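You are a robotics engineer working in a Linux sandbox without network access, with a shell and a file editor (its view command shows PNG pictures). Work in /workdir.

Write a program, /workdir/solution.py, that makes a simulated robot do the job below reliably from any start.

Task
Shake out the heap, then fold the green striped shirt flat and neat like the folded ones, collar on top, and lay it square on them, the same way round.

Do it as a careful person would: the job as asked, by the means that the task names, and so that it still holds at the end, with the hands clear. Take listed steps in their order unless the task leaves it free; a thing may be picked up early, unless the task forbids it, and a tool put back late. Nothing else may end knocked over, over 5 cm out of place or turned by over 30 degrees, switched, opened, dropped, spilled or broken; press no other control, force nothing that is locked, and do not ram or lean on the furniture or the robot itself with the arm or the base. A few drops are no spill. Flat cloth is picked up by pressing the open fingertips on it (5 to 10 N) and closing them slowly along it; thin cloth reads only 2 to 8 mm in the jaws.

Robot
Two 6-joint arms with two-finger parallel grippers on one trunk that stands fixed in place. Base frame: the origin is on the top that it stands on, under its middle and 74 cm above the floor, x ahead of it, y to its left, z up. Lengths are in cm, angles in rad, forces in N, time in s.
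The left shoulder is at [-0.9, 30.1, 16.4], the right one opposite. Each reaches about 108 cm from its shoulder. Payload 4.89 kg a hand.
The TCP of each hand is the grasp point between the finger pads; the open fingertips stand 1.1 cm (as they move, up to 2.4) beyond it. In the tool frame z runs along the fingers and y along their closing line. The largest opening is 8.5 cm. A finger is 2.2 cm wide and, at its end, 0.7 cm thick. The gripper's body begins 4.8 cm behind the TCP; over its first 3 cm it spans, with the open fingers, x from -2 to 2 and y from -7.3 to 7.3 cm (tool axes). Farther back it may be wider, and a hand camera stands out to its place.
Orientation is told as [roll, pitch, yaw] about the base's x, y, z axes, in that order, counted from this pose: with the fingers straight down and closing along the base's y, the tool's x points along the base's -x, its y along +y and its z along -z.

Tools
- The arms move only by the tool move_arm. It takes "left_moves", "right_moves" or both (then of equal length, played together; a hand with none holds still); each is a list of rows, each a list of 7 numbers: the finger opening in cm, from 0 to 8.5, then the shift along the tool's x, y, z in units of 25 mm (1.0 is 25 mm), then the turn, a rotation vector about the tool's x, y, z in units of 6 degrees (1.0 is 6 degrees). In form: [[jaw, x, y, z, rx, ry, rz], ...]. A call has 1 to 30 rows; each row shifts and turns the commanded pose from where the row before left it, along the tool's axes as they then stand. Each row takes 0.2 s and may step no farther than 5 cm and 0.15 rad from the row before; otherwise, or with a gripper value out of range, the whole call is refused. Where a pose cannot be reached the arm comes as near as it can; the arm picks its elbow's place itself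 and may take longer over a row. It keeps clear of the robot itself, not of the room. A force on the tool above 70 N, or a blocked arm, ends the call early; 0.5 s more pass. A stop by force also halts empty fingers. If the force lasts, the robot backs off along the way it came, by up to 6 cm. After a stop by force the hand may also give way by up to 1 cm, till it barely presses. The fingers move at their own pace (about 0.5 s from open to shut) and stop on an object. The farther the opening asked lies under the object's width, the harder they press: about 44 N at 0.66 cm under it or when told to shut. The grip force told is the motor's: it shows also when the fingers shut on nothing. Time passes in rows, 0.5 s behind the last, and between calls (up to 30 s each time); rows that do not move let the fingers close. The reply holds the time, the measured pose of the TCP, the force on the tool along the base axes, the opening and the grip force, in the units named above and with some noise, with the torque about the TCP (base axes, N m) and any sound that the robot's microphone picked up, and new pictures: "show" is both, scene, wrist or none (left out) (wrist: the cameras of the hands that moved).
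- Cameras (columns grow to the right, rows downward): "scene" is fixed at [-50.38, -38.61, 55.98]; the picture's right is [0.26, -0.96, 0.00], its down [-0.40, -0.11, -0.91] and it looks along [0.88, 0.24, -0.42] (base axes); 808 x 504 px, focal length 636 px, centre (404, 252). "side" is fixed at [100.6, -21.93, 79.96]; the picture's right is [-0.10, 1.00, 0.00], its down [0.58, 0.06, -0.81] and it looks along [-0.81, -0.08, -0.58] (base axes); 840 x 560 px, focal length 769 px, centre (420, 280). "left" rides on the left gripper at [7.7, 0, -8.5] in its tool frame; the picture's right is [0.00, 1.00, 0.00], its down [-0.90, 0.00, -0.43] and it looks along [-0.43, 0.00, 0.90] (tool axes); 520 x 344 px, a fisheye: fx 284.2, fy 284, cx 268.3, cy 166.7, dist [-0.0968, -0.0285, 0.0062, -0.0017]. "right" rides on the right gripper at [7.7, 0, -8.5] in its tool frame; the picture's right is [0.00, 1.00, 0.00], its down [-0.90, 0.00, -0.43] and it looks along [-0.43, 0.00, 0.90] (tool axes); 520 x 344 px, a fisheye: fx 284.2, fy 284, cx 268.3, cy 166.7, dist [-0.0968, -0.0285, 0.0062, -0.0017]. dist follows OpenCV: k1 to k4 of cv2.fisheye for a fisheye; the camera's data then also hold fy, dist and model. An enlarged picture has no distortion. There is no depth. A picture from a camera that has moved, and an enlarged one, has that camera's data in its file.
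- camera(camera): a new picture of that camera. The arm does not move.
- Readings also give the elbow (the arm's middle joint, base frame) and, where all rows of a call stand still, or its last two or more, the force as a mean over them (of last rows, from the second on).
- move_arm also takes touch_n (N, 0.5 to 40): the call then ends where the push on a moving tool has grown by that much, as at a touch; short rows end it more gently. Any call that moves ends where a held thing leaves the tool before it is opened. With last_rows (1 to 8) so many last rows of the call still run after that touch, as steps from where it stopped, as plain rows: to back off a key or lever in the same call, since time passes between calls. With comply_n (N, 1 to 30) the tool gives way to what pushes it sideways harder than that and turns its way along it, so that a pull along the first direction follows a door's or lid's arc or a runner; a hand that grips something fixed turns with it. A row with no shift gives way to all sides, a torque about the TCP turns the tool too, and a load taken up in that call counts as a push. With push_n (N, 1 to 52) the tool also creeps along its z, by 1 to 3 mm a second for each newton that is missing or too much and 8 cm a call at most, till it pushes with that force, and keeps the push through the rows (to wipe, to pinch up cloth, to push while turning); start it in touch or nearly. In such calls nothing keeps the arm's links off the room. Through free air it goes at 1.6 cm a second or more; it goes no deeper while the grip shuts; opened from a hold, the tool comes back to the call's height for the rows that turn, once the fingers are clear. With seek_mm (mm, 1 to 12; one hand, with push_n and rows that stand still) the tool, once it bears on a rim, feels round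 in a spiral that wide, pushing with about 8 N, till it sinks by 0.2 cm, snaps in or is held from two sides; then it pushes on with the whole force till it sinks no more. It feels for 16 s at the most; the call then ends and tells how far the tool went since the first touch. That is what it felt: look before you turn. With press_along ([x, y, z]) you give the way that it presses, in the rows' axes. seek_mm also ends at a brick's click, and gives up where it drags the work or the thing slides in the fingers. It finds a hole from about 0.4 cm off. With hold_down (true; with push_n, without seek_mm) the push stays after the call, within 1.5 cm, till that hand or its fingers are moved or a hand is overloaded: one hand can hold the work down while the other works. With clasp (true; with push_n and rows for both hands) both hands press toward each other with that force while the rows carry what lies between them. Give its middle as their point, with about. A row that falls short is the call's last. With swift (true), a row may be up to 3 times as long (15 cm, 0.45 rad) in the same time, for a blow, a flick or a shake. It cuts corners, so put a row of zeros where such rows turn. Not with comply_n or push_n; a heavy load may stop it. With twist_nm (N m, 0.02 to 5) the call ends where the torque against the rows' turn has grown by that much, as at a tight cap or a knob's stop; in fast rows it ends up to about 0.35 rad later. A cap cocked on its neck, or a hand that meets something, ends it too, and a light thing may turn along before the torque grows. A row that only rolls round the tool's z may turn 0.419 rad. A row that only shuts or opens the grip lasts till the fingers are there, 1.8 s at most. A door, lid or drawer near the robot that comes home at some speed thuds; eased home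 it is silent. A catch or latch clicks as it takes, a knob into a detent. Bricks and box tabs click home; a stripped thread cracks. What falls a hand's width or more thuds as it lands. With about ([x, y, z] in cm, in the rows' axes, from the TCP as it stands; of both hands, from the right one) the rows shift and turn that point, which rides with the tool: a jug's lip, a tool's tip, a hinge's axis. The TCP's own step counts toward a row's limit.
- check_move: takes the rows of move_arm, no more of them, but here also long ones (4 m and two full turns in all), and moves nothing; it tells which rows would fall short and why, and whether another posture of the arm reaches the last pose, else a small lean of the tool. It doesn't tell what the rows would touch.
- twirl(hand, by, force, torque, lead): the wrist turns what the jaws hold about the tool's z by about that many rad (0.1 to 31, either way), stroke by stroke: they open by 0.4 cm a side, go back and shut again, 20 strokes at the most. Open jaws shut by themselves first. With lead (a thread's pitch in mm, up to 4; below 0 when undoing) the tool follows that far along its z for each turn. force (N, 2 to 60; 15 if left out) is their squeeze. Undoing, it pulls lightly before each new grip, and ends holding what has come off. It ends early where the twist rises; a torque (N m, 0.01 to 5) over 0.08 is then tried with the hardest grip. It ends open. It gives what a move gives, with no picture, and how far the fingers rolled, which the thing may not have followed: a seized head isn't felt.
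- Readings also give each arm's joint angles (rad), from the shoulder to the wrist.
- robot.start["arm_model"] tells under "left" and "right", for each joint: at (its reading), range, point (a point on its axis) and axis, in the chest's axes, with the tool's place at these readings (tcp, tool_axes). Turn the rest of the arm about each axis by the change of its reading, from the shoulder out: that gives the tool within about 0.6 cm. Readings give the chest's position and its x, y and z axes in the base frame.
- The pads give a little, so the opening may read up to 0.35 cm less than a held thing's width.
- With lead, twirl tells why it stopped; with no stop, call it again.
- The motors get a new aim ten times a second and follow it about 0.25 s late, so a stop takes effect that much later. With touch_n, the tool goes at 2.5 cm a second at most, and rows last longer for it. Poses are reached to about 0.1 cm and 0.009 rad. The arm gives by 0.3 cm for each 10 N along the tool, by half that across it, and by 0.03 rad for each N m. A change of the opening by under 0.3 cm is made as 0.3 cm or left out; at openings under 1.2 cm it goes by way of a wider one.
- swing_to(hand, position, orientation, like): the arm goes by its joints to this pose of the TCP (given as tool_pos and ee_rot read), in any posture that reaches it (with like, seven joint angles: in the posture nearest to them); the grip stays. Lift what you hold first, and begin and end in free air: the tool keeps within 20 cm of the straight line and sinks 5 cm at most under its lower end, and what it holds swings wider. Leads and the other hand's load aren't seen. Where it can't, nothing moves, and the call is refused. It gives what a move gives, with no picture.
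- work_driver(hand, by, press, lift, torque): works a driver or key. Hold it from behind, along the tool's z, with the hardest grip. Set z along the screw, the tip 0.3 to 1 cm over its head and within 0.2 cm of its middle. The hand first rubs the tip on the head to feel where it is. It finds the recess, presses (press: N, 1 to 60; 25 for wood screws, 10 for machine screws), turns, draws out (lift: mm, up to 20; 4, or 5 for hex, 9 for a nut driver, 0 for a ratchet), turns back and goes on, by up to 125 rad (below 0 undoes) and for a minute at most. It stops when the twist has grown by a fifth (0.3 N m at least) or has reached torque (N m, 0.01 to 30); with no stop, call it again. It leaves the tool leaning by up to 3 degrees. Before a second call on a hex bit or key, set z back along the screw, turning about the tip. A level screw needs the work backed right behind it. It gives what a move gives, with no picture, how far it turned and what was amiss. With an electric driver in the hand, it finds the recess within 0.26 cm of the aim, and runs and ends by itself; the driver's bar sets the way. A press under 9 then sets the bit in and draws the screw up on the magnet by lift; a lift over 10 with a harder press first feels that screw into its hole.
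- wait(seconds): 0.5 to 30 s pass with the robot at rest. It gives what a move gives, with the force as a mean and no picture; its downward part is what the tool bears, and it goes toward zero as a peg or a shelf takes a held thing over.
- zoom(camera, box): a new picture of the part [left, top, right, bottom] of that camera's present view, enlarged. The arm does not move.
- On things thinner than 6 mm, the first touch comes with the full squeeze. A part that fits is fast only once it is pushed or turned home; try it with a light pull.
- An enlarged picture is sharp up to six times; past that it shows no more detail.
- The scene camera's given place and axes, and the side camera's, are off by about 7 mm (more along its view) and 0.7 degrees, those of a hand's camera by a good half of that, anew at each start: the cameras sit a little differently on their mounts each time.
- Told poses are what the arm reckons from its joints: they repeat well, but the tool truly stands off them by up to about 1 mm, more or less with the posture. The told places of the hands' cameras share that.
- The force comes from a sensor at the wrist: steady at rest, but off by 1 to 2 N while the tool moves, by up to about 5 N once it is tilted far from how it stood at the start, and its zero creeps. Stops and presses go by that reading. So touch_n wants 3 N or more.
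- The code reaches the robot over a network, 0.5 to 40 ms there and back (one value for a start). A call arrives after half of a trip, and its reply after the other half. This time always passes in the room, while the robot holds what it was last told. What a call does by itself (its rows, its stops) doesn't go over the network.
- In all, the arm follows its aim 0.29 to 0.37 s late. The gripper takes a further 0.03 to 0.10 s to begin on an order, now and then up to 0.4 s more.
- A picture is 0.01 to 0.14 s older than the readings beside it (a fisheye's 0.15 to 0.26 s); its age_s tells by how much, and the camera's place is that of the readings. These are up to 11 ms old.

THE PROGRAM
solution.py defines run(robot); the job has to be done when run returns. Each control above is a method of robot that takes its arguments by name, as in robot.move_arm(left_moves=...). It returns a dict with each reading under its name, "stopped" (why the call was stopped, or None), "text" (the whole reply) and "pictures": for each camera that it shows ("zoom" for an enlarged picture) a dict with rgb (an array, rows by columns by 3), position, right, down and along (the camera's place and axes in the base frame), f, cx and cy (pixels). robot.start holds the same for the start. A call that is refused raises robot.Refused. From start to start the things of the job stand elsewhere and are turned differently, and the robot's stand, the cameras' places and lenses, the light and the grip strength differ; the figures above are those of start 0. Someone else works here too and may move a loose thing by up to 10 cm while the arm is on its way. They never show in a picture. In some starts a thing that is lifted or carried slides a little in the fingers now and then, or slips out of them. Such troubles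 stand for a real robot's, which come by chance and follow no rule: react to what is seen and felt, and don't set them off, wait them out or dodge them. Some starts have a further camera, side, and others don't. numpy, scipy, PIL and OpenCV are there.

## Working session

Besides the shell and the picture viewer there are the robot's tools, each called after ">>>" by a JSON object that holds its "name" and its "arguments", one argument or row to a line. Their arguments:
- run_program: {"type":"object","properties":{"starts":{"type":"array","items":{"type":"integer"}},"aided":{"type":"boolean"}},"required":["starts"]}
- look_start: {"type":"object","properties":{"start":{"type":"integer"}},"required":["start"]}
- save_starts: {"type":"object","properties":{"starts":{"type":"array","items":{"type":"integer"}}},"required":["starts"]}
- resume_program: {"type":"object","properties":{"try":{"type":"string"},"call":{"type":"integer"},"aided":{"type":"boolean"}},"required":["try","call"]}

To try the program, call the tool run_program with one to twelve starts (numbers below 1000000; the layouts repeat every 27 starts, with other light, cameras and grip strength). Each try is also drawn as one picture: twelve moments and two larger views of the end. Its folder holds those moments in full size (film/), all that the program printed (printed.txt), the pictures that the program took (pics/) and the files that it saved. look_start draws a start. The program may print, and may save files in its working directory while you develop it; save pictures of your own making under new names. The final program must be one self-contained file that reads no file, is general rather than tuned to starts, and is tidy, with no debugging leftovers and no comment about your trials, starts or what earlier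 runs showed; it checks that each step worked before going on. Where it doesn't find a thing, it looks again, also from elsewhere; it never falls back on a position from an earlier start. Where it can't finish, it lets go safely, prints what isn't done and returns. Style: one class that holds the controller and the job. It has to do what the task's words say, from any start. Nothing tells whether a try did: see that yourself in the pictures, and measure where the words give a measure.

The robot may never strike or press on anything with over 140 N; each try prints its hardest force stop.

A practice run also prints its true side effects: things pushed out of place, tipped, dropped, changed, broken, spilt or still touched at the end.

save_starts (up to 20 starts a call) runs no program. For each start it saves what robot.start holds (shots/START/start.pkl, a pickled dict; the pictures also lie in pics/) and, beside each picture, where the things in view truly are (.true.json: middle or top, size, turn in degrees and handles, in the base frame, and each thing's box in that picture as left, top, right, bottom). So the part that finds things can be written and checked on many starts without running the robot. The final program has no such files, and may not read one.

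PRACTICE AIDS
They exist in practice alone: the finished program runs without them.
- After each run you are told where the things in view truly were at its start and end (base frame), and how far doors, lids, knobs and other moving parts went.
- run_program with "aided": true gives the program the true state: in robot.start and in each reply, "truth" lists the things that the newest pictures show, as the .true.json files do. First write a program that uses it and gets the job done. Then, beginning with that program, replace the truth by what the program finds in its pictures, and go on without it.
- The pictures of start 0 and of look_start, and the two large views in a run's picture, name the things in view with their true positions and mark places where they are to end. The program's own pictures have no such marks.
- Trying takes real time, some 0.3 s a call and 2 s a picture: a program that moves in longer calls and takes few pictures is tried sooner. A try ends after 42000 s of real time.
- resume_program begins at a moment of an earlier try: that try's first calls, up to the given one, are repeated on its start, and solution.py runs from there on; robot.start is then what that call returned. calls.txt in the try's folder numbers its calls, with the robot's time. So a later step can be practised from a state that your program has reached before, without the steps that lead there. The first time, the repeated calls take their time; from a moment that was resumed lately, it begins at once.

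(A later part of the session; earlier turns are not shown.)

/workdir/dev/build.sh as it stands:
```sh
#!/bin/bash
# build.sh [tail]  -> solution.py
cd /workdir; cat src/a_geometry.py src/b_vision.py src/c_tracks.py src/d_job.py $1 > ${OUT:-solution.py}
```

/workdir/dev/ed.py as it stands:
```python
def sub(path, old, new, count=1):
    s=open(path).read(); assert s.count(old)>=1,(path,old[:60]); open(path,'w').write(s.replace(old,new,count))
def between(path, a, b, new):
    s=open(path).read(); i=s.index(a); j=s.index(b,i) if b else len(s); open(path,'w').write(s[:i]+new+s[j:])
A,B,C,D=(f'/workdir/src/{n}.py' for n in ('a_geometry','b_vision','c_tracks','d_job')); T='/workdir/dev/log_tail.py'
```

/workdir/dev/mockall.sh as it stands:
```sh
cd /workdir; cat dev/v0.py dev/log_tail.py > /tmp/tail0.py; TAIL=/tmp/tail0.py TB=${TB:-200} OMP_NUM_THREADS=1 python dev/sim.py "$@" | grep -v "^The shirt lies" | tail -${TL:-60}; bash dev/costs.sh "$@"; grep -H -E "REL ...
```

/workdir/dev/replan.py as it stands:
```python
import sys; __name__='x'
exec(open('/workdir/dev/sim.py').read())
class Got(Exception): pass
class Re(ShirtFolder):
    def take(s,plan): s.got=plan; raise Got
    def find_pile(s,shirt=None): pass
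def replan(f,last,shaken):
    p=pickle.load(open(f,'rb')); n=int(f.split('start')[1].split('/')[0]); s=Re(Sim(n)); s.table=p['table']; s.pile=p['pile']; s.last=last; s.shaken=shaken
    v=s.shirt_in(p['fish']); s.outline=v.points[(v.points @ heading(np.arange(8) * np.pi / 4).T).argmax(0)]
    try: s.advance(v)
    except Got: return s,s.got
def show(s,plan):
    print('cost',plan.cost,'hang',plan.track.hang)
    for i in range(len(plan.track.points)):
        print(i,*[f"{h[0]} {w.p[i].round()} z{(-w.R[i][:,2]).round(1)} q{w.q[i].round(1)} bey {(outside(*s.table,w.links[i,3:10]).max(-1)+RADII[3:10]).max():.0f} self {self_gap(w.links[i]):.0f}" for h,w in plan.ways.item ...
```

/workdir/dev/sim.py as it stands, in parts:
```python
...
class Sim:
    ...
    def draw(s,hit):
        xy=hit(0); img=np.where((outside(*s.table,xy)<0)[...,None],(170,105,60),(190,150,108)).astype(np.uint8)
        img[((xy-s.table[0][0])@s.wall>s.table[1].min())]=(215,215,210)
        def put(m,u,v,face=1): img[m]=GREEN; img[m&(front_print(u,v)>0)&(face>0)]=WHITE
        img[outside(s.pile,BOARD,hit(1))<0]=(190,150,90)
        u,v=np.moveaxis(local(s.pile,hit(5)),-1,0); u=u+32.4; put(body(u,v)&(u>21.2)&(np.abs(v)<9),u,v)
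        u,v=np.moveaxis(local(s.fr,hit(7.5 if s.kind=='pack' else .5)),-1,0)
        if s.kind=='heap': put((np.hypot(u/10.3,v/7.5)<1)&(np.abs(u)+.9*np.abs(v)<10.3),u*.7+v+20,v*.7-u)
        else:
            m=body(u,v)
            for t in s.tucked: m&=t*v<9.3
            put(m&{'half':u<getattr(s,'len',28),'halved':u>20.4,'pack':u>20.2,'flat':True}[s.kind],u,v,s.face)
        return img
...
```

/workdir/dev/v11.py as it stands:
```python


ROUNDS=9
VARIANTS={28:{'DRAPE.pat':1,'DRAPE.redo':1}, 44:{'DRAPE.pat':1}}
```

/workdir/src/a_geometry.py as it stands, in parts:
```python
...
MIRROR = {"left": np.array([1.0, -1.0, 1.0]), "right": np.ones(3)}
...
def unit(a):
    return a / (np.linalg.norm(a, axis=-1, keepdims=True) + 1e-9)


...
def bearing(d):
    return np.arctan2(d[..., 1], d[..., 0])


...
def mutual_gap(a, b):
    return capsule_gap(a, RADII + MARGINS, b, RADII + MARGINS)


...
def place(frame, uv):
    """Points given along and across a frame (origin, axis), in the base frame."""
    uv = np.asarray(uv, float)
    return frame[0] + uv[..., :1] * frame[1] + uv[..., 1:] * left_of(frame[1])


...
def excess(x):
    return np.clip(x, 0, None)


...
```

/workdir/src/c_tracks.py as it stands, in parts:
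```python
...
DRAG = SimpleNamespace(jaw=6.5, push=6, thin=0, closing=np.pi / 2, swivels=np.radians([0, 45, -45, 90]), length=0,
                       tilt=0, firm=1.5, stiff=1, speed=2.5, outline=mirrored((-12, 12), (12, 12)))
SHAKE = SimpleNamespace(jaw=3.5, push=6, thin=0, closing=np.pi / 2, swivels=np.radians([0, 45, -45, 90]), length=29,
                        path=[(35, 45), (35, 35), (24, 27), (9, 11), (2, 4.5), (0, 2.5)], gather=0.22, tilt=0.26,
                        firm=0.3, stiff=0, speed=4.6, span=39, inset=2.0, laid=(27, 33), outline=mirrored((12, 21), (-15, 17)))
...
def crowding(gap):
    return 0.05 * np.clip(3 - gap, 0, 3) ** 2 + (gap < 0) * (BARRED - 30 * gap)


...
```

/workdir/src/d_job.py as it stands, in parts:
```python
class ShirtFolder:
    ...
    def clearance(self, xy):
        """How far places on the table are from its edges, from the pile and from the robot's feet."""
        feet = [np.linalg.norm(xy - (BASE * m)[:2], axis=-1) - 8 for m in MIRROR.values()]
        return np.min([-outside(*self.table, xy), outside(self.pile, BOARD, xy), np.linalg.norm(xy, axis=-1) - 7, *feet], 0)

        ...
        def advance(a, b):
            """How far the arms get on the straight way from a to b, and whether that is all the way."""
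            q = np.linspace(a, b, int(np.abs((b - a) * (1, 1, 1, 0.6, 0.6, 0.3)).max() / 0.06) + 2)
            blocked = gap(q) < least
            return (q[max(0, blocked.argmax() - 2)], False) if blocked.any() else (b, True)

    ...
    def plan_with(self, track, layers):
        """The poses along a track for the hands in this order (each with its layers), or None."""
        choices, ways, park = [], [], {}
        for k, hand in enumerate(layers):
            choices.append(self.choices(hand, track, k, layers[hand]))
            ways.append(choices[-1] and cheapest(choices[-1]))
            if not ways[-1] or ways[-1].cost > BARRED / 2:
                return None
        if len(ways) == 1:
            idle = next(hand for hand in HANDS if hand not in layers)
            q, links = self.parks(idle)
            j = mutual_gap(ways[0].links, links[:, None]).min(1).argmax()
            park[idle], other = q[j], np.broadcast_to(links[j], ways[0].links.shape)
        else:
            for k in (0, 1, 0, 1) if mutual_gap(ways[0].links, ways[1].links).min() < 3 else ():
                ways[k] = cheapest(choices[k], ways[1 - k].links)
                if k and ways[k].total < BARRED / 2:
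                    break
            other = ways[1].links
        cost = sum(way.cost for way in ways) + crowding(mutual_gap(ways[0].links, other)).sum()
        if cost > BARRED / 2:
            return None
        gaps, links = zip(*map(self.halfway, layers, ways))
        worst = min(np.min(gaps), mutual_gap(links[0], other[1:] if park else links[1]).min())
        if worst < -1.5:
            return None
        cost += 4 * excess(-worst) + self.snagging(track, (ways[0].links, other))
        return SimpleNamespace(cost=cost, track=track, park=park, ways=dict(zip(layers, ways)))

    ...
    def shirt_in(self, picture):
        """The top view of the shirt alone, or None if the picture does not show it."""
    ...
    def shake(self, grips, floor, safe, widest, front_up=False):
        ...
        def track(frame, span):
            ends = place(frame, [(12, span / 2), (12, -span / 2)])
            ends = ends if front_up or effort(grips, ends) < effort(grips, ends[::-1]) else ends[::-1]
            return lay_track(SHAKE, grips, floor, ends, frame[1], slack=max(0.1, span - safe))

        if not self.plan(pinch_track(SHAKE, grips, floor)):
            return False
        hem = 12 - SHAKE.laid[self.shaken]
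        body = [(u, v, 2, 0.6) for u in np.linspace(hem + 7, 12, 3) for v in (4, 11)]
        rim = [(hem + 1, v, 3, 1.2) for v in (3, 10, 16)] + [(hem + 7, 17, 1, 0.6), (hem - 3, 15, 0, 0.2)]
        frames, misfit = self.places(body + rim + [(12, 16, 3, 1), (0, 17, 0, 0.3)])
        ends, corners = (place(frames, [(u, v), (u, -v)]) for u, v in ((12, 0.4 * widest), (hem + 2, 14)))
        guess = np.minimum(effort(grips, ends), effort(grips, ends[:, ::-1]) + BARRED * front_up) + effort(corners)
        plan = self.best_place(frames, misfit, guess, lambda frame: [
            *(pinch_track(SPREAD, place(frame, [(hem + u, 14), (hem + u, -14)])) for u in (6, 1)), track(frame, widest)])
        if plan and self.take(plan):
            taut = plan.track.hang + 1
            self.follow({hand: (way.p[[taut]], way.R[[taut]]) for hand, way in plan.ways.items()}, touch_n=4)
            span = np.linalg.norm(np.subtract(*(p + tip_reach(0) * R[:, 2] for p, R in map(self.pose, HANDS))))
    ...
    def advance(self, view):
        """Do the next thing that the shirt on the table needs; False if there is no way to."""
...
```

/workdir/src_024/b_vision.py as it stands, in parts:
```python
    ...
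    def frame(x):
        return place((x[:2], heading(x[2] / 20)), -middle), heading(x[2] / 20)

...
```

```bash
cd /workdir; cat > /tmp/e.py <<'E'
exec(open('/workdir/dev/ed.py').read())
S='/workdir/dev/sim.py'
sub(S,"{'half':u<getattr(s,'len',28),","{'half':(u<getattr(s,'len',28))&(np.abs(v)<19),")
sub(D,"[(12, 16, 3, 1), (0, 17, 0, 0.3)]","[(12, 16, 4.5, 1), (0, 17, 0, 0.3)]")
E
python /tmp/e.py; cat > /tmp/r.py <<'E'
exec(open('/workdir/dev/replan.py').read())
for f,last,sh in (('024_start61/02_drag',DRAG,False),('022_start54/02_drag',DRAG,False),('024_start61/03_shake',SHAKE,True),('024_start40/03_shake',SHAKE,True),('024_start44/03_shake',SHAKE,True)):
    import glob
    g=glob.glob(f'/workdir/runs/{f.split("/")[0]}/*_{f.split("_")[-1]}.pkl'); g=sorted(g)[0]
    s,p=replan(g,last,sh); print(g,[k for k,v in globals().items() if v is p.track.style], p.frame[0].round(),np.degrees(bearing(p.frame[1])).round()); show(s,p)
E
python /tmp/r.py 2>&1 | cut -c1-220
```

```text
/workdir/runs/024_start61/02_drag.pkl ['SHAKE'] [38. 41.] 105.0
cost 12.789768200502929 hang 9
0 r [40. -7. 12.] z[0.5 0.1 0.9] q[0.5 0.4 1.7 1.5 1.5 0.2] bey 9 self 21 l [ 28. -26.  13.] z[-0.1  0.2  1. ] q[ 1.   0.5  1.6  2.4  1.5 -0.2] bey -3 self 11 mut 0
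1 r [40. -7.  2.] z[0.5 0.1 0.9] q[0.5 0.5 1.8 1.8 1.5 0.2] bey 9 self 22 l [ 28. -26.   3.] z[-0.1  0.2  1. ] q[ 1.   0.6  1.7  2.6  1.5 -0.2] bey -3 self 9 mut 0
2 r [41. -8.  7.] z[ 0.6 -0.3  0.8] q[ 0.3  0.4  1.9  1.7  1.1 -0.3] bey 16 self 23 l [ 28. -26.   8.] z[-0.1  0.2  1. ] q[ 1.   0.6  1.7  2.5  1.5 -0.2] bey -3 self 10 mut 4
3 r [40. -8. 20.] z[ 0.4 -0.6  0.7] q[ 0.1  0.1  2.   1.6  0.9 -0.4] bey 16 self 21 l [ 28. -26.  21.] z[-0.1  0.2  1. ] q[ 1.   0.4  1.5  2.2  1.5 -0.2] bey -3 self 12 mut 4
4 r [40. -8. 33.] z[ 0.4 -0.6  0.7] q[ 0.1 -0.   1.7  1.2  0.9 -0.4] bey 16 self 20 l [ 28. -26.  34.] z[-0.1  0.2  1. ] q[ 1.   0.4  1.2  1.9  1.5 -0.2] bey -3 self 13 mut 4
5 r [40. -8. 47.] z[ 0.4 -0.6  0.7] q[ 0.1 -0.   1.3  0.9  0.9 -0.4] bey 16 self 20 l [ 28. -26.  47.] z[-0.1  0.2  1. ] q[ 1.   0.4  0.8  1.5  1.5 -0.2] bey -3 self 12 mut 3
6 r [48. -1. 47.] z[ 0.3 -0.5  0.8] q[0.3 0.2 1.1 1.1 1.  0.1] bey 14 self 21 l [ 30. -19.  47.] z[-0.   0.3  1. ] q[ 0.9  0.2  1.   1.5  1.4 -0.5] bey -7 self 16 mut 4
7 r [53.  7. 47.] z[-0.  -0.3  1. ] q[0.5 0.4 0.9 1.4 1.4 0.7] bey 7 self 20 l [ 31. -10.  47.] z[-0. -0.  1.] q[ 0.9  0.2  1.   1.2  1.6 -0.8] bey -8 self 17 mut 2
8 r [58. 15. 47.] z[-0.1 -0.2  1. ] q[0.6 0.7 0.4 1.3 1.4 0.9] bey 5 self 20 l [30.  2. 47.] z[-0. -0.  1.] q[ 0.7 -0.   1.3  1.2  1.6 -1.1] bey 2 self 22 mut 6
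9 r [60. 22. 47.] z[-0.3 -0.4  0.9] q[0.7 0.6 0.6 1.7 1.4 1.2] bey 2 self 19 l [27. 14. 47.] z[-0. -0.  1.] q[ 0.5 -0.3  1.5  1.2  1.6 -1.6] bey 13 self 25 mut 10
10 r [62. 23. 47.] z[-0.3 -0.4  0.9] q[0.6 0.7 0.5 1.7 1.4 1.2] bey 3 self 20 l [25. 14. 47.] z[-0. -0.  1.] q[ 0.6 -0.4  1.5  1.2  1.6 -1.5] bey 14 self 25 mut 14
11 r [62. 23. 37.] z[-0.3 -0.4  0.9] q[0.6 0.6 0.9 2.  1.4 1.2] bey 3 self 19 l [26. 13. 37.] z[ 0.2 -0.1  1. ] q[ 0.6 -0.2  1.7  1.2  1.6 -1.5] bey 10 self 23 mut 9
12 r [60. 33. 29.] z[-0.  -0.5  0.8] q[0.7 0.9 0.7 1.9 1.1 1.2] bey 1 self 19 l [23. 24. 29.] z[ 0.4 -0.3  0.9] q[ 0.3 -0.3  1.9  1.1  1.7 -1.7] bey 12 self 12 mut 8
13 r [57. 40. 21.] z[-0.  -0.5  0.8] q[0.8 1.  0.6 2.  1.2 1.3] bey -5 self 17 l [22. 31. 21.] z[ 0.6 -0.4  0.7] q[ 0.2 -0.2  2.1  1.2  1.8 -1.8] bey 8 self 4 mut 2
14 r [55. 47. 13.] z[-0.1 -0.7  0.7] q[0.8 1.2 0.7 2.6 1.2 1.4] bey -7 self 15 l [21. 38. 13.] z[ 0.6 -0.4  0.7] q[-0.  -0.3  2.4  1.4  2.  -2. ] bey 7 self 1 mut 3
15 r [51. 53.  6.] z[-0.1 -0.7  0.7] q[0.9 1.4 0.4 2.6 1.2 1.5] bey -9 self 8 l [21. 46.  6.] z[ 0.5 -0.   0.8] q[-0.6 -0.3  2.6  1.8  1.9 -2.6] bey 1 self 2 mut 7
16 r [49. 55.  4.] z[-0.4 -0.7  0.5] q[1.  1.5 0.5 3.  1.6 1.6] bey -11 self 3 l [22. 49.  4.] z[ 0.5 -0.   0.8] q[-0.7 -0.2  2.6  1.9  1.9 -2.6] bey -0 self 2 mut 4
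17 r [49. 54. 12.] z[-0.2 -0.9  0.5] q[0.9 1.3 0.5 2.9 1.2 1.5] bey -11 self 8 l [22. 48. 12.] z[ 0.7 -0.1  0.7] q[-0.5 -0.2  2.4  1.5  2.  -2.3] bey 1 self 3 mut 3
/workdir/runs/022_start54/02_drag.pkl ['SHAKE'] [41. 41.] 165.0
cost 6.112329895099772 hang 10
0 l [20. 14. 13.] z[-0. -0.  1.] q[ 0.6 -0.4  2.5  2.1  1.6  1.9] bey 12 self 10 r [13. -9. 12.] z[0.1 0.5 0.9] q[ 1.   0.   2.1  1.6  1.7 -0.2] bey 14 self 4 mut 2
1 l [20. 14.  3.] z[-0. -0.  1.] q[ 0.6 -0.1  2.6  2.5  1.6  1.9] bey 0 self 4 r [13. -9.  2.] z[0.1 0.5 0.9] q[ 1.   0.2  2.2  1.9  1.7 -0.2] bey 7 self 0 mut 2
2 l [20. 14.  8.] z[-0. -0.  1.] q[ 0.6 -0.3  2.6  2.3  1.6  1.9] bey 7 self 7 r [14. -9.  7.] z[0.4 0.4 0.8] q[ 0.9  0.1  2.1  1.7  1.6 -0.5] bey 9 self 2 mut 4
3 l [21. 14. 21.] z[ 0.2 -0.1  1. ] q[ 0.6 -0.3  2.2  1.6  1.5  1.9] bey 9 self 14 r [ 14. -10.  20.] z[0.6 0.4 0.8] q[ 0.8  0.   1.9  1.2  1.4 -0.7] bey 12 self 10 mut 4
4 l [21. 14. 34.] z[ 0.2 -0.1  1. ] q[ 0.6 -0.4  1.8  1.2  1.5  1.9] bey 10 self 19 r [ 14. -10.  34.] z[0.6 0.4 0.8] q[ 0.8 -0.1  1.6  0.9  1.4 -0.7] bey 15 self 16 mut 4
5 l [21. 14. 47.] z[ 0.2 -0.1  1. ] q[ 0.6 -0.3  1.4  0.9  1.5  1.9] bey 7 self 22 r [ 14. -10.  47.] z[0.6 0.4 0.8] q[ 0.8 -0.   1.2  0.5  1.4 -0.7] bey 13 self 16 mut 4
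6 l [31. 19. 47.] z[-0. -0.  1.] q[ 0.3 -0.4  1.5  1.2  1.6  1.6] bey 8 self 22 r [24. -8. 47.] z[0.3 0.2 0.9] q[ 0.7 -0.   1.2  0.8  1.5 -0.7] bey 14 self 21 mut 8
7 l [42. 26. 47.] z[-0. -0.  1.] q[ 0.1 -0.2  1.4  1.2  1.6  1.4] bey 2 self 18 r [33. -4. 47.] z[0.1 0.2 1. ] q[ 0.7  0.1  1.1  1.   1.7 -0.6] bey 7 self 19 mut 11
8 l [51. 33. 47.] z[-0. -0.  1.] q[-0.1 -0.1  1.3  1.2  1.6  1.2] bey -4 self 20 r [42.  1. 47.] z[-0. -0.  1.] q[ 0.6  0.2  1.   1.2  1.6 -0.7] bey 4 self 18 mut 16
9 l [60. 43. 47.] z[-0. -0.  1.] q[-0.3  0.1  1.1  1.2  1.6  1. ] bey 0 self 25 r [51.  8. 47.] z[-0. -0.  1.] q[ 0.6  0.5  0.6  1.1  1.6 -0.7] bey 6 self 19 mut 19
10 l [68. 54. 47.] z[-0. -0.  1.] q[-0.4  0.4  0.8  1.2  1.6  0.9] bey 13 self 25 r [57. 16. 47.] z[-0.3 -0.2  0.9] q[ 0.7  0.5  0.7  1.6  1.6 -0.7] bey 3 self 17 mut 20
11 l [68. 54. 47.] z[-0. -0.  1.] q[-0.4  0.4  0.8  1.2  1.6  0.9] bey 13 self 25 r [57. 16. 47.] z[-0.3 -0.2  0.9] q[ 0.7  0.5  0.7  1.6  1.6 -0.7] bey 3 self 17 mut 20
12 l [68. 54. 37.] z[-0. -0.  1.] q[-0.4  0.3  1.1  1.4  1.6  0.9] bey 13 self 25 r [58. 16. 37.] z[-0.2  0.1  1. ] q[ 0.7  0.7  0.7  1.5  1.8 -0.6] bey 0 self 17 mut 16
13 l [58. 57. 29.] z[-0. -0.  1.] q[-0.5  0.1  1.6  1.7  1.6  0.8] bey 8 self 24 r [48. 19. 29.] z[-0. -0.  1.] q[ 0.8  0.6  0.9  1.5  1.6 -0.5] bey -1 self 15 mut 17
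14 l [50. 58. 21.] z[-0.1 -0.2  1. ] q[-0.5 -0.1  2.1  2.2  1.8  0.8] bey 1 self 19 r [40. 22. 21.] z[-0. -0.  1.] q[ 0.9  0.6  1.2  1.7  1.6 -0.4] bey -3 self 13 mut 13
15 l [43. 58. 13.] z[ 0.1 -0.5  0.8] q[-0.4 -0.   2.4  2.5  2.1  0.8] bey -5 self 13 r [33. 24. 13.] z[-0. -0.  1.] q[ 1.   0.6  1.4  1.9  1.6 -0.3] bey -6 self 10 mut 5
16 l [36. 58.  6.] z[ 0.3 -0.6  0.8] q[-0.4  0.1  2.5  2.6  2.3  0.8] bey -7 self 9 r [28. 28.  7.] z[ 0.2 -0.1  1. ] q[ 1.   0.7  1.3  2.   1.3 -0.3] bey -7 self 9 mut 1
17 l [34. 57.  4.] z[ 0.3 -0.6  0.8] q[-0.4  0.1  2.6  2.7  2.3  0.8] bey -8 self 7 r [26. 29.  5.] z[ 0.2 -0.1  1. ] q[ 1.   0.7  1.3  2.   1.3 -0.3] bey -8 self 8 mut 0
18 l [34. 57. 12.] z[ 0.3 -0.6  0.8] q[-0.4 -0.1  2.5  2.3  2.3  0.8] bey -4 self 9 r [27. 29. 13.] z[ 0.5 -0.1  0.9] q[ 0.9  0.7  1.2  1.7  1.1 -0.4] bey -5 self 11 mut 1
/workdir/runs/024_start61/03_shake.pkl ['SHAKE', 'last'] [65. 26.] -45.0
cost 1.0068974533718171 hang 8
0 l [42. 52. 13.] z[-0. -0.  1.] q[-0.6 -0.2  2.3  2.1  1.6  1.2] bey 0 self 14 r [47. 26. 13.] z[-0. -0.  1.] q[ 0.9  0.8  1.   1.8  1.6 -0.9] bey -7 self 14 mut 9
1 l [42. 52.  3.] z[-0. -0.  1.] q[-0.6  0.   2.5  2.5  1.6  1.2] bey -1 self 9 r [47. 26.  3.] z[-0. -0.  1.] q[ 0.9  0.9  1.1  2.   1.6 -0.9] bey -7 self 14 mut 9
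2 l [42. 52.  8.] z[-0. -0.  1.] q[-0.6 -0.1  2.4  2.3  1.6  1.2] bey -0 self 11 r [47. 26.  8.] z[-0. -0.  1.] q[ 0.9  0.8  1.1  1.9  1.6 -0.9] bey -7 self 14 mut 9
3 l [43. 51. 21.] z[ 0.3 -0.2  0.9] q[-0.4 -0.1  2.   1.7  1.9  1.4] bey 1 self 21 r [47. 26. 21.] z[-0. -0.  1.] q[ 0.9  0.8  0.9  1.6  1.6 -0.9] bey -7 self 14 mut 7
4 l [43. 51. 34.] z[ 0.3 -0.2  0.9] q[-0.4 -0.2  1.7  1.4  1.9  1.4] bey 2 self 19 r [47. 26. 34.] z[-0.3 -0.1  1. ] q[ 0.9  0.6  0.8  1.7  1.7 -0.9] bey -8 self 12 mut 7
5 l [43. 51. 47.] z[ 0.3 -0.2  0.9] q[-0.4 -0.1  1.3  1.   1.9  1.4] bey 1 self 21 r [47. 25. 47.] z[-0.2 -0.3  0.9] q[ 0.8  0.6  0.7  1.6  1.5 -1. ] bey -6 self 14 mut 11
6 l [48. 53. 47.] z[-0.  -0.3  1. ] q[-0.4 -0.2  1.5  1.4  1.8  1. ] bey 2 self 18 r [44. 26. 47.] z[-0.3 -0.2  0.9] q[ 0.9  0.5  0.7  1.6  1.7 -0.6] bey -5 self 12 mut 10
7 l [53. 53. 47.] z[-0.1 -0.2  1. ] q[-0.4 -0.1  1.4  1.5  1.7  0.7] bey 1 self 22 r [41. 28. 47.] z[-0.1 -0.2  1. ] q[ 0.9  0.7  0.4  1.3  1.5 -0.2] bey -8 self 12 mut 9
8 l [59. 52. 47.] z[-0.2 -0.2  1. ] q[-0.4 -0.   1.4  1.6  1.7  0.4] bey -1 self 24 r [38. 31. 47.] z[-0.  -0.4  0.9] q[0.9 0.6 0.5 1.4 1.4 0.2] bey -8 self 12 mut 9
9 l [62. 56. 47.] z[-0.2 -0.2  1. ] q[-0.4  0.1  1.3  1.6  1.7  0.3] bey 4 self 25 r [35. 28. 47.] z[-0.2 -0.2  1. ] q[1.  0.6 0.6 1.4 1.6 0.2] bey -4 self 10 mut 5
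10 l [62. 56. 37.] z[-0.2 -0.2  1. ] q[-0.4  0.   1.5  1.8  1.7  0.3] bey 4 self 25 r [35. 28. 37.] z[-0. -0.  1.] q[1.  0.7 0.5 1.2 1.6 0.2] bey -10 self 9 mut 4
11 l [70. 48. 29.] z[-0. -0.  1.] q[-0.3  0.3  1.3  1.6  1.6  0.5] bey 7 self 25 r [43. 21. 29.] z[-0. -0.  1.] q[0.9 0.6 1.  1.5 1.6 0.1] bey -6 self 14 mut 8
12 l [75. 43. 21.] z[-0. -0.  1.] q[-0.2  0.5  1.3  1.8  1.6  0.6] bey 7 self 25 r [48. 16. 21.] z[-0. -0.  1.] q[ 0.7  0.5  1.2  1.8  1.6 -0. ] bey -4 self 16 mut 13
13 l [81. 36. 13.] z[ 0.2 -0.2  1. ] q[-0.   0.8  1.   1.6  1.8  0.8] bey 6 self 25 r [54. 11. 13.] z[-0. -0.  1.] q[ 0.6  0.6  1.3  1.9  1.6 -0.1] bey 3 self 19 mut 13
14 l [84. 30.  7.] z[ 0.2 -0.2  1. ] q[0.  1.  0.8 1.6 1.7 0.8] bey 5 self 25 r [61.  8.  7.] z[-0. -0.  1.] q[ 0.6  0.7  1.3  2.   1.6 -0.2] bey 8 self 23 mut 14
15 l [85. 28.  5.] z[ 0.2 -0.2  1. ] q[0.1 1.  0.8 1.6 1.7 0.9] bey 7 self 25 r [63.  7.  5.] z[-0. -0.  1.] q[ 0.5  0.8  1.3  2.1  1.6 -0.3] bey 10 self 24 mut 13
16 l [85. 28. 13.] z[ 0.2 -0.2  1. ] q[0.1 1.  0.7 1.4 1.7 0.9] bey 7 self 25 r [63.  7. 13.] z[-0. -0.  1.] q[ 0.5  0.7  1.2  1.9  1.6 -0.3] bey 10 self 23 mut 13
/workdir/runs/024_start40/03_shake.pkl ['SHAKE', 'last'] [47.  2.] -30.0
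cost 1.109410971825103 hang 6
0 l [34. 35. 13.] z[-0. -0.  1.] q[-0.2 -0.5  2.5  2.   1.6 -2.3] bey 16 self 9 r [18.  7. 13.] z[0.1 0.2 1. ] q[1.1 0.2 1.8 1.8 1.6 0. ] bey 4 self 7 mut 6
1 l [34. 35.  3.] z[-0. -0.  1.] q[-0.2 -0.2  2.7  2.5  1.6 -2.3] bey 5 self 3 r [18.  7.  3.] z[0.1 0.2 1. ] q[1.1 0.4 1.9 2.1 1.6 0. ] bey 1 self 3 mut 7
2 l [34. 35.  8.] z[-0. -0.  1.] q[-0.2 -0.4  2.6  2.2  1.6 -2.3] bey 12 self 6 r [17.  6.  8.] z[-0. -0.  1.] q[1.1 0.2 2.1 2.3 1.6 0. ] bey 5 self 3 mut 8
3 l [35. 34. 21.] z[ 0.2 -0.1  1. ] q[-0.1 -0.3  2.2  1.6  1.7 -2.2] bey 12 self 15 r [17.  6. 21.] z[-0. -0.  1.] q[1.1 0.  1.9 1.9 1.6 0. ] bey 9 self 10 mut 10
4 l [35. 34. 34.] z[ 0.2 -0.1  1. ] q[-0.1 -0.4  1.9  1.3  1.7 -2.2] bey 13 self 16 r [17.  6. 34.] z[-0. -0.  1.] q[ 1.1 -0.   1.6  1.6  1.6  0. ] bey 10 self 15 mut 13
5 l [35. 34. 47.] z[ 0.2 -0.1  1. ] q[-0.1 -0.3  1.5  0.9  1.7 -2.2] bey 10 self 16 r [17.  6. 47.] z[-0. -0.  1.] q[1.1 0.  1.2 1.2 1.6 0. ] bey 9 self 18 mut 14
6 l [37. 30. 47.] z[ 0.2 -0.1  1. ] q[ 0.  -0.2  1.4  0.9  1.7 -2. ] bey 7 self 18 r [17. -3. 47.] z[-0. -0.  1.] q[ 0.9 -0.2  1.4  1.2  1.6 -0.1] bey 13 self 17 mut 22
7 l [37. 30. 47.] z[ 0.2 -0.1  1. ] q[ 0.  -0.2  1.4  0.9  1.7 -2. ] bey 7 self 18 r [17. -3. 47.] z[-0. -0.  1.] q[ 0.9 -0.2  1.4  1.2  1.6 -0.1] bey 13 self 17 mut 22
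8 l [37. 30. 37.] z[ 0.2 -0.1  1. ] q[ 0.  -0.3  1.7  1.2  1.7 -2. ] bey 9 self 17 r [17. -3. 37.] z[-0. -0.  1.] q[ 0.9 -0.3  1.7  1.5  1.6 -0.1] bey 14 self 15 mut 22
9 l [46. 25. 29.] z[-0. -0.  1.] q[ 0.1 -0.2  1.9  1.7  1.6 -2. ] bey 6 self 18 r [27. -9. 29.] z[ 0.2 -0.1  1. ] q[ 0.5 -0.3  1.9  1.5  1.3 -0.6] bey 13 self 22 mut 24
10 l [53. 21. 21.] z[-0. -0.  1.] q[ 0.2  0.1  1.9  1.9  1.6 -1.9] bey -3 self 21 r [ 34. -12.  21.] z[ 0.2 -0.1  1. ] q[ 0.3 -0.2  2.   1.7  1.4 -0.7] bey 8 self 20 mut 23
11 l [59. 16. 13.] z[-0. -0.  1.] q[ 0.2  0.3  1.8  2.1  1.6 -1.9] bey -8 self 24 r [ 41. -16.  13.] z[ 0.2 -0.1  1. ] q[ 0.2  0.   2.1  1.9  1.4 -0.8] bey -1 self 19 mut 22
12 l [63. 11.  7.] z[-0.2  0.1  1. ] q[ 0.3  0.5  1.9  2.6  1.5 -1.8] bey -6 self 23 r [ 48. -17.   7.] z[ 0.2 -0.1  1. ] q[ 0.2  0.3  2.   2.1  1.4 -0.9] bey -12 self 21 mut 17
13 l [64.  9.  5.] z[-0.2  0.1  1. ] q[ 0.3  0.5  1.8  2.6  1.5 -1.8] bey -5 self 24 r [ 50. -17.   5.] z[ 0.2 -0.1  1. ] q[ 0.2  0.3  2.   2.1  1.4 -0.9] bey -13 self 21 mut 16
14 l [64.  9. 13.] z[-0.2  0.1  1. ] q[ 0.3  0.4  1.8  2.4  1.5 -1.8] bey -5 self 24 r [ 50. -17.  13.] z[ 0.2 -0.1  1. ] q[ 0.2  0.2  1.9  1.9  1.4 -0.9] bey -10 self 23 mut 16
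/workdir/runs/024_start44/03_shake.pkl ['SHAKE', 'last'] [47.  5.] -30.0
cost 0.8799894954061116 hang 6
0 l [34. 31. 13.] z[-0. -0.  1.] q[-0.1 -0.4  2.5  2.   1.6 -2.2] bey 16 self 9 r [17.  3. 13.] z[-0. -0.  1.] q[ 1.   0.   2.1  2.2  1.6 -0. ] bey 8 self 5 mut 11
1 l [34. 31.  3.] z[-0. -0.  1.] q[-0.1 -0.2  2.7  2.5  1.6 -2.2] bey 4 self 3 r [17.  3.  3.] z[-0. -0.  1.] q[ 1.   0.2  2.2  2.5  1.6 -0. ] bey 4 self 1 mut 12
2 l [34. 31.  8.] z[-0. -0.  1.] q[-0.1 -0.3  2.6  2.3  1.6 -2.2] bey 11 self 6 r [17.  3.  8.] z[-0. -0.  1.] q[ 1.   0.1  2.2  2.3  1.6 -0. ] bey 6 self 3 mut 11
3 l [34. 31. 21.] z[ 0.2 -0.1  1. ] q[ 0.  -0.3  2.2  1.6  1.7 -2.1] bey 11 self 15 r [17.  3. 21.] z[-0. -0.  1.] q[ 1.  -0.1  2.   1.9  1.6 -0. ] bey 10 self 9 mut 14
4 l [34. 31. 34.] z[ 0.2 -0.1  1. ] q[ 0.  -0.4  1.8  1.3  1.7 -2.1] bey 13 self 17 r [17.  3. 34.] z[-0. -0.  1.] q[ 1.  -0.1  1.7  1.6  1.6 -0. ] bey 11 self 15 mut 17
5 l [34. 31. 47.] z[ 0.2 -0.1  1. ] q[ 0.  -0.3  1.4  0.9  1.7 -2.1] bey 9 self 17 r [17.  3. 47.] z[-0. -0.  1.] q[ 1.  -0.1  1.3  1.2  1.6 -0. ] bey 10 self 17 mut 17
6 l [37. 33. 47.] z[ 0.2 -0.1  1. ] q[-0.  -0.2  1.4  1.   1.7 -2.1] bey 7 self 17 r [17. -0. 47.] z[-0. -0.  1.] q[ 1.  -0.1  1.4  1.2  1.6 -0.1] bey 12 self 17 mut 19
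7 l [37. 33. 47.] z[ 0.2 -0.1  1. ] q[-0.  -0.2  1.4  1.   1.7 -2.1] bey 7 self 17 r [17. -0. 47.] z[-0. -0.  1.] q[ 1.  -0.1  1.4  1.2  1.6 -0.1] bey 12 self 17 mut 19
8 l [37. 33. 37.] z[ 0.2 -0.1  1. ] q[-0.  -0.3  1.7  1.2  1.7 -2.1] bey 10 self 17 r [17. -0. 37.] z[-0. -0.  1.] q[ 1.  -0.2  1.7  1.5  1.6 -0.1] bey 13 self 15 mut 19
9 l [46. 28. 29.] z[-0. -0.  1.] q[ 0.  -0.2  1.9  1.7  1.6 -2.1] bey 6 self 18 r [27. -6. 29.] z[-0. -0.  1.] q[ 0.7 -0.2  1.9  1.7  1.6 -0.3] bey 13 self 22 mut 24
10 l [53. 24. 21.] z[-0. -0.  1.] q[ 0.1  0.   1.9  1.9  1.6 -2. ] bey -2 self 21 r [34. -9. 21.] z[-0. -0.  1.] q[ 0.6 -0.1  2.1  1.9  1.6 -0.5] bey 9 self 20 mut 22
11 l [59. 19. 13.] z[-0. -0.  1.] q[ 0.2  0.3  1.8  2.1  1.6 -1.9] bey -6 self 23 r [ 41. -13.  13.] z[ 0.2 -0.1  1. ] q[ 0.3  0.1  2.   1.9  1.4 -0.8] bey -2 self 20 mut 22
12 l [63. 14.  7.] z[-0.2  0.1  1. ] q[ 0.2  0.4  1.9  2.6  1.5 -1.9] bey -6 self 23 r [ 48. -14.   7.] z[ 0.2 -0.1  1. ] q[ 0.2  0.3  2.   2.1  1.4 -0.8] bey -12 self 21 mut 17
13 l [64. 12.  5.] z[-0.2  0.1  1. ] q[ 0.2  0.5  1.9  2.6  1.5 -1.9] bey -5 self 23 r [ 50. -14.   5.] z[ 0.2 -0.1  1. ] q[ 0.2  0.4  1.9  2.1  1.4 -0.9] bey -13 self 22 mut 16
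14 l [64. 12. 13.] z[-0.2  0.1  1. ] q[ 0.2  0.4  1.8  2.4  1.5 -1.9] bey -5 self 24 r [ 50. -14.  13.] z[ 0.2 -0.1  1. ] q[ 0.2  0.2  1.9  1.9  1.4 -0.9] bey -10 self 23 mut 16
```

```bash
cd /workdir; cat > /tmp/e.py <<'E'
exec(open('/workdir/dev/ed.py').read())
sub(D,"""            other = ways[1].links
        cost = sum(way.cost for way in ways) + crowding(mutual_gap(ways[0].links, other)).sum()
""","""            other = ways[1].links
            crossed = excess(unit(ways[1].p[1] - ways[0].p[1])[1] * MIRROR[next(iter(layers))][1] * -1 - 0.3)
        cost = sum(way.cost for way in ways) + crowding(mutual_gap(ways[0].links, other)).sum() + 12 * crossed
""")
sub(D,"        choices, ways, park = [], [], {}\n","        choices, ways, park, crossed = [], [], {}, 0\n")
sub(D,"crossed = excess(unit(ways[1].p[1] - ways[0].p[1])[1] * MIRROR[next(iter(layers))][1] * -1 - 0.3)","grip = {hand: way.p[1] for hand, way in zip(layers, ways)}\n            crossed = excess(unit(grip[\"right\"] - grip[\"left\"])[1] - 0.3)")
E
python /tmp/e.py; cat > /tmp/r.py <<'E'
exec(open('/workdir/dev/replan.py').read())
import glob
for run in ('024_start61','022_start61','022_start54','019_start0','019_start7','024_start40','024_start44','022_start51','019_start19'):
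    g=sorted(glob.glob(f'/workdir/runs/{run}/*_survey.pkl'))[-1]
    try: s,p=replan(g,None,False)
    except Exception as e: print(run,repr(e)); continue
    nm=[k for k,v in globals().items() if v is p.track.style][0]; q=pickle.load(open(g,'rb')); v=s.shirt_in(q['fish'])
    print(run,nm,p.cost.round(1),p.track.points[1].round(),'->',p.frame[0].round())
    if nm=='DRAG':
        d=p.frame[0]-p.track.points[1][0,:2]; v.points=v.points+d; v.xy=v.xy+d; s.last=DRAG
        try: s.advance(v)
        except Got: p=s.got; print('    ',[k for k,v in globals().items() if v is p.track.style][0],p.cost.round(1),{h:(w.p[1].round()[:2].tolist(),w.p[-2].round()[:2].tolist()) for h,w in p.ways.items()},p.frame[0].round(),np.degrees(bearing(p.frame[1])).round(),'hem clear',s.clearance(place(p.frame,[(-15,14),(-15,-14)])).round())
E
python /tmp/r.py 2>&1 | cut -c1-250
```

```text
024_start61 DRAG 0.0 [[ 16. -14.   1.]] -> [ 34. -18.]
     SHAKE 9.8 {'left': ([39.0, -7.0], [41.0, 68.0]), 'right': ([32.0, -26.0], [20.0, 47.0])} [38. 50.] 135.0 hem clear [5. 8.]
022_start61 DRAG 0.0 [[ 15. -16.   1.]] -> [ 36. -18.]
     SHAKE 8.7 {'left': ([41.0, -6.0], [41.0, 68.0]), 'right': ([34.0, -25.0], [21.0, 47.0])} [38. 50.] 135.0 hem clear [5. 8.]
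022_start54 DRAG 0.5 [[ 13. -18.   1.]] -> [ 28. -12.]
     SHAKE 5.7 {'left': ([30.0, 0.0], [34.0, 57.0]), 'right': ([28.0, -20.0], [26.0, 29.0])} [41. 41.] 165.0 hem clear [5. 2.]
019_start0 DRAG 0.0 [[ 12. -16.   1.]] -> [ 27. -10.]
     SHAKE 5.9 {'left': ([29.0, 1.0], [41.0, 63.0]), 'right': ([27.0, -19.0], [27.0, 37.0])} [44. 44.] 150.0 hem clear [4. 2.]
019_start7 DRAG 0.0 [[ 16. -15.   1.]] -> [ 34. -18.]
     SHAKE 5.2 {'left': ([39.0, -7.0], [37.0, 57.0]), 'right': ([32.0, -25.0], [29.0, 29.0])} [44. 41.] 165.0 hem clear [6. 4.]
024_start40 DRAG 0.0 [[20. 20.  1.]] -> [34. 32.]
     SHAKE 2.1 {'left': ([30.0, 38.0], [32.0, 26.0]), 'right': ([42.0, 22.0], [57.0, 11.0])} [38.  8.] 60.0 hem clear [10.  7.]
024_start44 DRAG 4.5 [[ 9. 18.  1.]] -> [33. 36.]
     SHAKE 4.2 {'left': ([30.0, 41.0], [32.0, 33.0]), 'right': ([42.0, 25.0], [17.0, 8.0])} [35. 14.] 150.0 hem clear [ 7. 19.]
022_start51 DRAG 0.0 [[ 26. -27.   1.]] -> [ 34. -24.]
     SHAKE 2.8 {'left': ([29.0, -11.0], [2.0, -16.0]), 'right': ([37.0, -30.0], [24.0, -39.0])} [ 20. -19.] -135.0 hem clear [4. 6.]
019_start19 DRAG 0.6 [[ 18. -25.   1.]] -> [ 33. -19.]
     SHAKE 1.9 {'left': ([29.0, -8.0], [15.0, 3.0]), 'right': ([37.0, -26.0], [14.0, -27.0])} [ 26. -13.] 180.0 hem clear [5. 5.]
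```

```bash
cd /workdir; (time timeout 570 bash dev/mockall.sh 0 7 2 13 17 5 12 18 20 27 34 32 39 45 28) 2>&1 | cut -c1-260; printf '\n\nROUNDS=10\nVARIANTS={}\n' > dev/v11.py; cat dev/v11.py dev/log_tail.py > /tmp/tail.py; dev/build.sh /tmp/tail.py; python -c "import ast;ast.parse(open('solution.py').read())"; grep -h patted /tmp/mock_start{18,20,5}/log.txt | cut -c1-80
```

```text
0 t=130 cpu=24  drag [6. 9.] | half+ [38 41] -180 | flat+ [51 38] 165 | halved+ [47 44] 135 | pack [0.6 0.5] face 1 side 1
7 t=137 cpu=18  drag [0. 9.] | half+ [41 41] 165 | flat+ [62 32] 135 | halved+ [53 35] 90 | pack [0.7 0.5] face 1 side 1
2 t=138 cpu=21  drag [15. 12.] | half+ [38  8] -15 | flat+ [35 17] 30 | halved+ [41 11] -45 | pack [0.7 0.5] face 1 side 1
13 t=133 cpu=21  drag [12.  9.] | half+ [38  8] -15 | flat+ [35 17] 30 | halved+ [41 11] -45 | pack [0.7 0.5] face 1 side 1
17 t=169 cpu=24  drag [24. 18.] | half- [35 11] 150 | half+ [38  6] -30 | flat+ [38 20] 75 | halved+ [38 11] -45 | pack [0.6 0.5] face 1 side 1
5 t=154 cpu=37  drag [9. 3.] | half+ [ 29 -13] -180 | flat+ [ 29 -24] -90 | halved+ [ 26 -10] -30 | pack [ 0.7 -0.5] face 1 side -1
12 t=146 cpu=34  drag [6. 6.] | half+ [ 26 -13] -180 | flat+ [ 20 -16] 60 | halved+ [ 23 -13] -45 | pack [0.7 0.5] face 1 side 1
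18 t=149 cpu=21  drag [ 9. -0.] | half+ [23 -4] 165 | flat+ [ 29 -10] -150 | halved+ [20  5] -165 | pack [1.  0.5] face 1 side 1
20 t=132 cpu=20  half+ [ 29 -10] -135 | flat+ [ 29 -10] -150 | halved+ [35 -4] -165 | pack [1.1 0.5] face 1 side 1
27 t=141 cpu=37  drag [6. 9.] | half- [38 44] 105 | flat+ [56 35] -45 | halved+ [41 39] -90 | pack [0.4 0.5] face 1 side 1
34 t=136 cpu=24  drag [0. 9.] | half- [44 41] 165 | flat+ [59 32] -30 | halved+ [65 26] 30 | pack [0.7 0.5] face 1 side 1
32 t=155 cpu=24  drag [9. 3.] | half- [ 29 -13] -180 | flat+ [ 23 -16] 60 | halved+ [ 26 -10] -30 | pack [ 0.8 -0.5] face 1 side -1
39 t=145 cpu=24  drag [6. 6.] | half- [ 29 -13] -180 | flat+ [ 29 -16] -90 | halved+ [ 26 -13] -45 | pack [0.6 0.5] face 1 side 1
45 t=178 cpu=31  drag [-3.  9.] | half- [ 29 -10] -135 | half+ [30 -5] -45 | flat+ [29 -3] -60 | halved+ [26 -1] -165 | pack [ 1.  -0.5] face 1 side -1
28 t=154 cpu=24  half- [ 29 -16] -120 | half+ [ 39 -15] 45 | flat+ [ 34 -13] -30 | halved+ [ 44 -19] -30 | pack [ 0.7 -0.5] face 1 side -1
0: drag 0.0 L [0 0]|shake 9.5 L sw45 [11 -11] R sw-45 [21 21]|spread 1.9 R [0 0] L [0 0]|halve 1.8 R [0 0] L [0 0]|drape 1.2 R [15 0] L [0 0]|
7: drag 0.2 L [0 0]|shake 9.2 L [30 0] R [30 0]|spread 1.2 R [0 0] L [0 0]|halve 1.4 R [0 0] L [0 0]|drape 1.1 R [15 0] L [0 0]|
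2: drag 0.0 R [0 0]|shake 2.7 L [-15 0] R [-15 0]|spread 1.7 L [0 0] R [0 0]|halve 1.1 L [-15 0] R [0 0]|drape 1.7 L [15 0] R [0 0]|
13: drag 0.0 R [0 0]|shake 2.9 L [-15 0] R [-15 0]|spread 1.8 L [15 0] R [0 0]|halve 1.1 L [-15 0] R [0 0]|drape 1.9 L [15 0] R [0 0]|
17: drag 0.0 R [0 0]|shake 3.7 L [-15 0] R [-15 0]|shake 3.1 L [15 0] R [30 0]|spread 2.0 L [0 0] R [0 0]|halve 1.5 L [-15 0] R [0 0]|drape 1.9 L [15 0] R [0 0]|
5: drag 0.0 L [0 0]|shake 2.6 L [15 0] R [0 0]|spread 3.0 R [0 0] L [0 0]|halve 4.5 L [15 0] R [30 0]|drape 8.3 L [0 0] R [-15 0]|
12: drag 0.0 L [0 0]|shake 3.1 L [15 0] R [0 0]|spread 4.1 R sw-30 [0 0] L [0 0]|halve 3.5 L [0 0] R [-15 0]|drape 4.2 L [15 0] R [0 0]|
18: drag 0.1 R [0 0]|shake 1.3 L [15 0] R [0 0]|spread 2.0 R [0 0] L [0 0]|halve 3.1 R [0 0] L [0 0]|drape 8.2 R [15 0] L [0 0]|
20: shake 2.9 L [0 0] R [-15 0]|spread 1.8 R [0 0] L [0 0]|halve 1.0 R [0 0] L [0 0]|drape 8.9 R sw-20 [14 5] L [-15 0]|
27: drag 0.0 L [0 0]|shake 10.0 L [15 0] R sw-45 [21 21]|spread 2.1 R [0 0] L [0 0]|halve 5.1 L [0 0] R [0 0]|drape 2.6 L [15 0] R [-15 0]|
34: drag 0.2 L [0 0]|shake 8.4 L [30 0] R [30 0]|spread 1.3 R [0 0] L [0 0]|halve 1.7 L [0 0] R [0 0]|drape 1.4 R [15 0] L [0 0]|
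32: drag 0.0 L [0 0]|shake 2.8 L [15 0] R [0 0]|spread 3.9 R [0 0] L [0 0]|halve 1.7 L [0 0] R [0 0]|drape 11.1 L sw-20 [0 0] R sw20 [-14 5]|
39: drag 0.0 L [0 0]|shake 3.0 L [15 0] R [0 0]|spread 4.2 R [0 0] L [0 0]|halve 4.7 R [0 0] L [0 0]|drape 3.9 L [15 0] R [0 0]|
45: drag 0.1 R [0 0]|shake 1.3 L [0 0] R [-15 0]|shake 1.8 L [-15 0] R [-15 0]|spread 2.8 L [0 0] R [15 0]|halve 5.8 R [15 0] L [0 0]|drape 10.6 R [15 0] L [0 0]|
28: shake 2.2 L [15 0] R [0 0]|shake 10.1 R sw-45 [21 21] L [0 0]|spread 1.1 L [0 0] R [0 0]|halve 0.9 L [0 0] R [15 0]|drape 9.0 L [15 0] R [0 0]|

real	3m15.552s
user	6m17.051s
sys	0m4.453s
[patted 1 7] t=130 r=102 l:[-6.8 14.  17.2] w=2.5 g=0 F=[0 0 0] r:[-0.1 26.4 15.
[patted 1 7] t=137 r=102 l:[-6.8 14.  18.3] w=0.5 g=0 F=[0 0 0] r:[41.9 -7.1 43.
[patted 2 7] t=137 r=102 l:[-6.8 14.  18.3] w=0.5 g=0 F=[0 0 0] r:[41.9 -7.1 43.
[patted 1 -7] t=142 r=102 l:[-15.7  31.7  18. ] w=0.5 g=0 F=[0 0 0] r:[41.9 -7.1
[patted 1 -7] t=147 r=103 l:[-20.6  18.9  18.2] w=0.5 g=0 F=[0 0 0] r:[ 49.  -28
[patted 2 -7] t=147 r=103 l:[-20.6  18.9  18.2] w=0.5 g=0 F=[0 0 0] r:[ 49.  -28
[patted 1 7] t=113 r=116 l:[-5.  13.7 17.1] w=2.5 g=0 F=[0 0 0] r:[ 2.  25.9 16.
[patted 1 7] t=121 r=116 l:[-5.  13.4 18.2] w=0.5 g=0 F=[0 0 0] r:[41.9 -7.1 43.
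[patted 2 7] t=121 r=116 l:[-5.  13.4 18.2] w=0.5 g=0 F=[0 0 0] r:[41.9 -7.1 43.
[patted 1 -7] t=126 r=116 l:[-13.6  31.   18. ] w=0.5 g=0 F=[0 0 0] r:[ 49.  -28
[patted 1 -7] t=130 r=116 l:[-18.2  18.1  18.2] w=0.5 g=0 F=[0 0 0] r:[ 49.  -28
[patted 2 -7] t=130 r=116 l:[-18.2  18.1  18.2] w=0.5 g=0 F=[0 0 0] r:[ 49.  -28
[patted 2 7] t=140 r=82 l:[29.3 15.4 18.2] w=0.5 g=0 F=[0 0 0] r:[14.6 11.4 18.3
[patted 1 -7] t=149 r=82 l:[26.1 28.7 18. ] w=0.5 g=0 F=[0 0 0] r:[ 54.8 -53.4  
[patted 1 -7] t=149 r=82 l:[26.1 28.7 18. ] w=0.5 g=0 F=[0 0 0] r:[ 54.8 -53.4  
[patted 2 -7] t=149 r=82 l:[26.1 28.7 18. ] w=0.5 g=0 F=[0 0 0] r:[ 54.8 -53.4  
```

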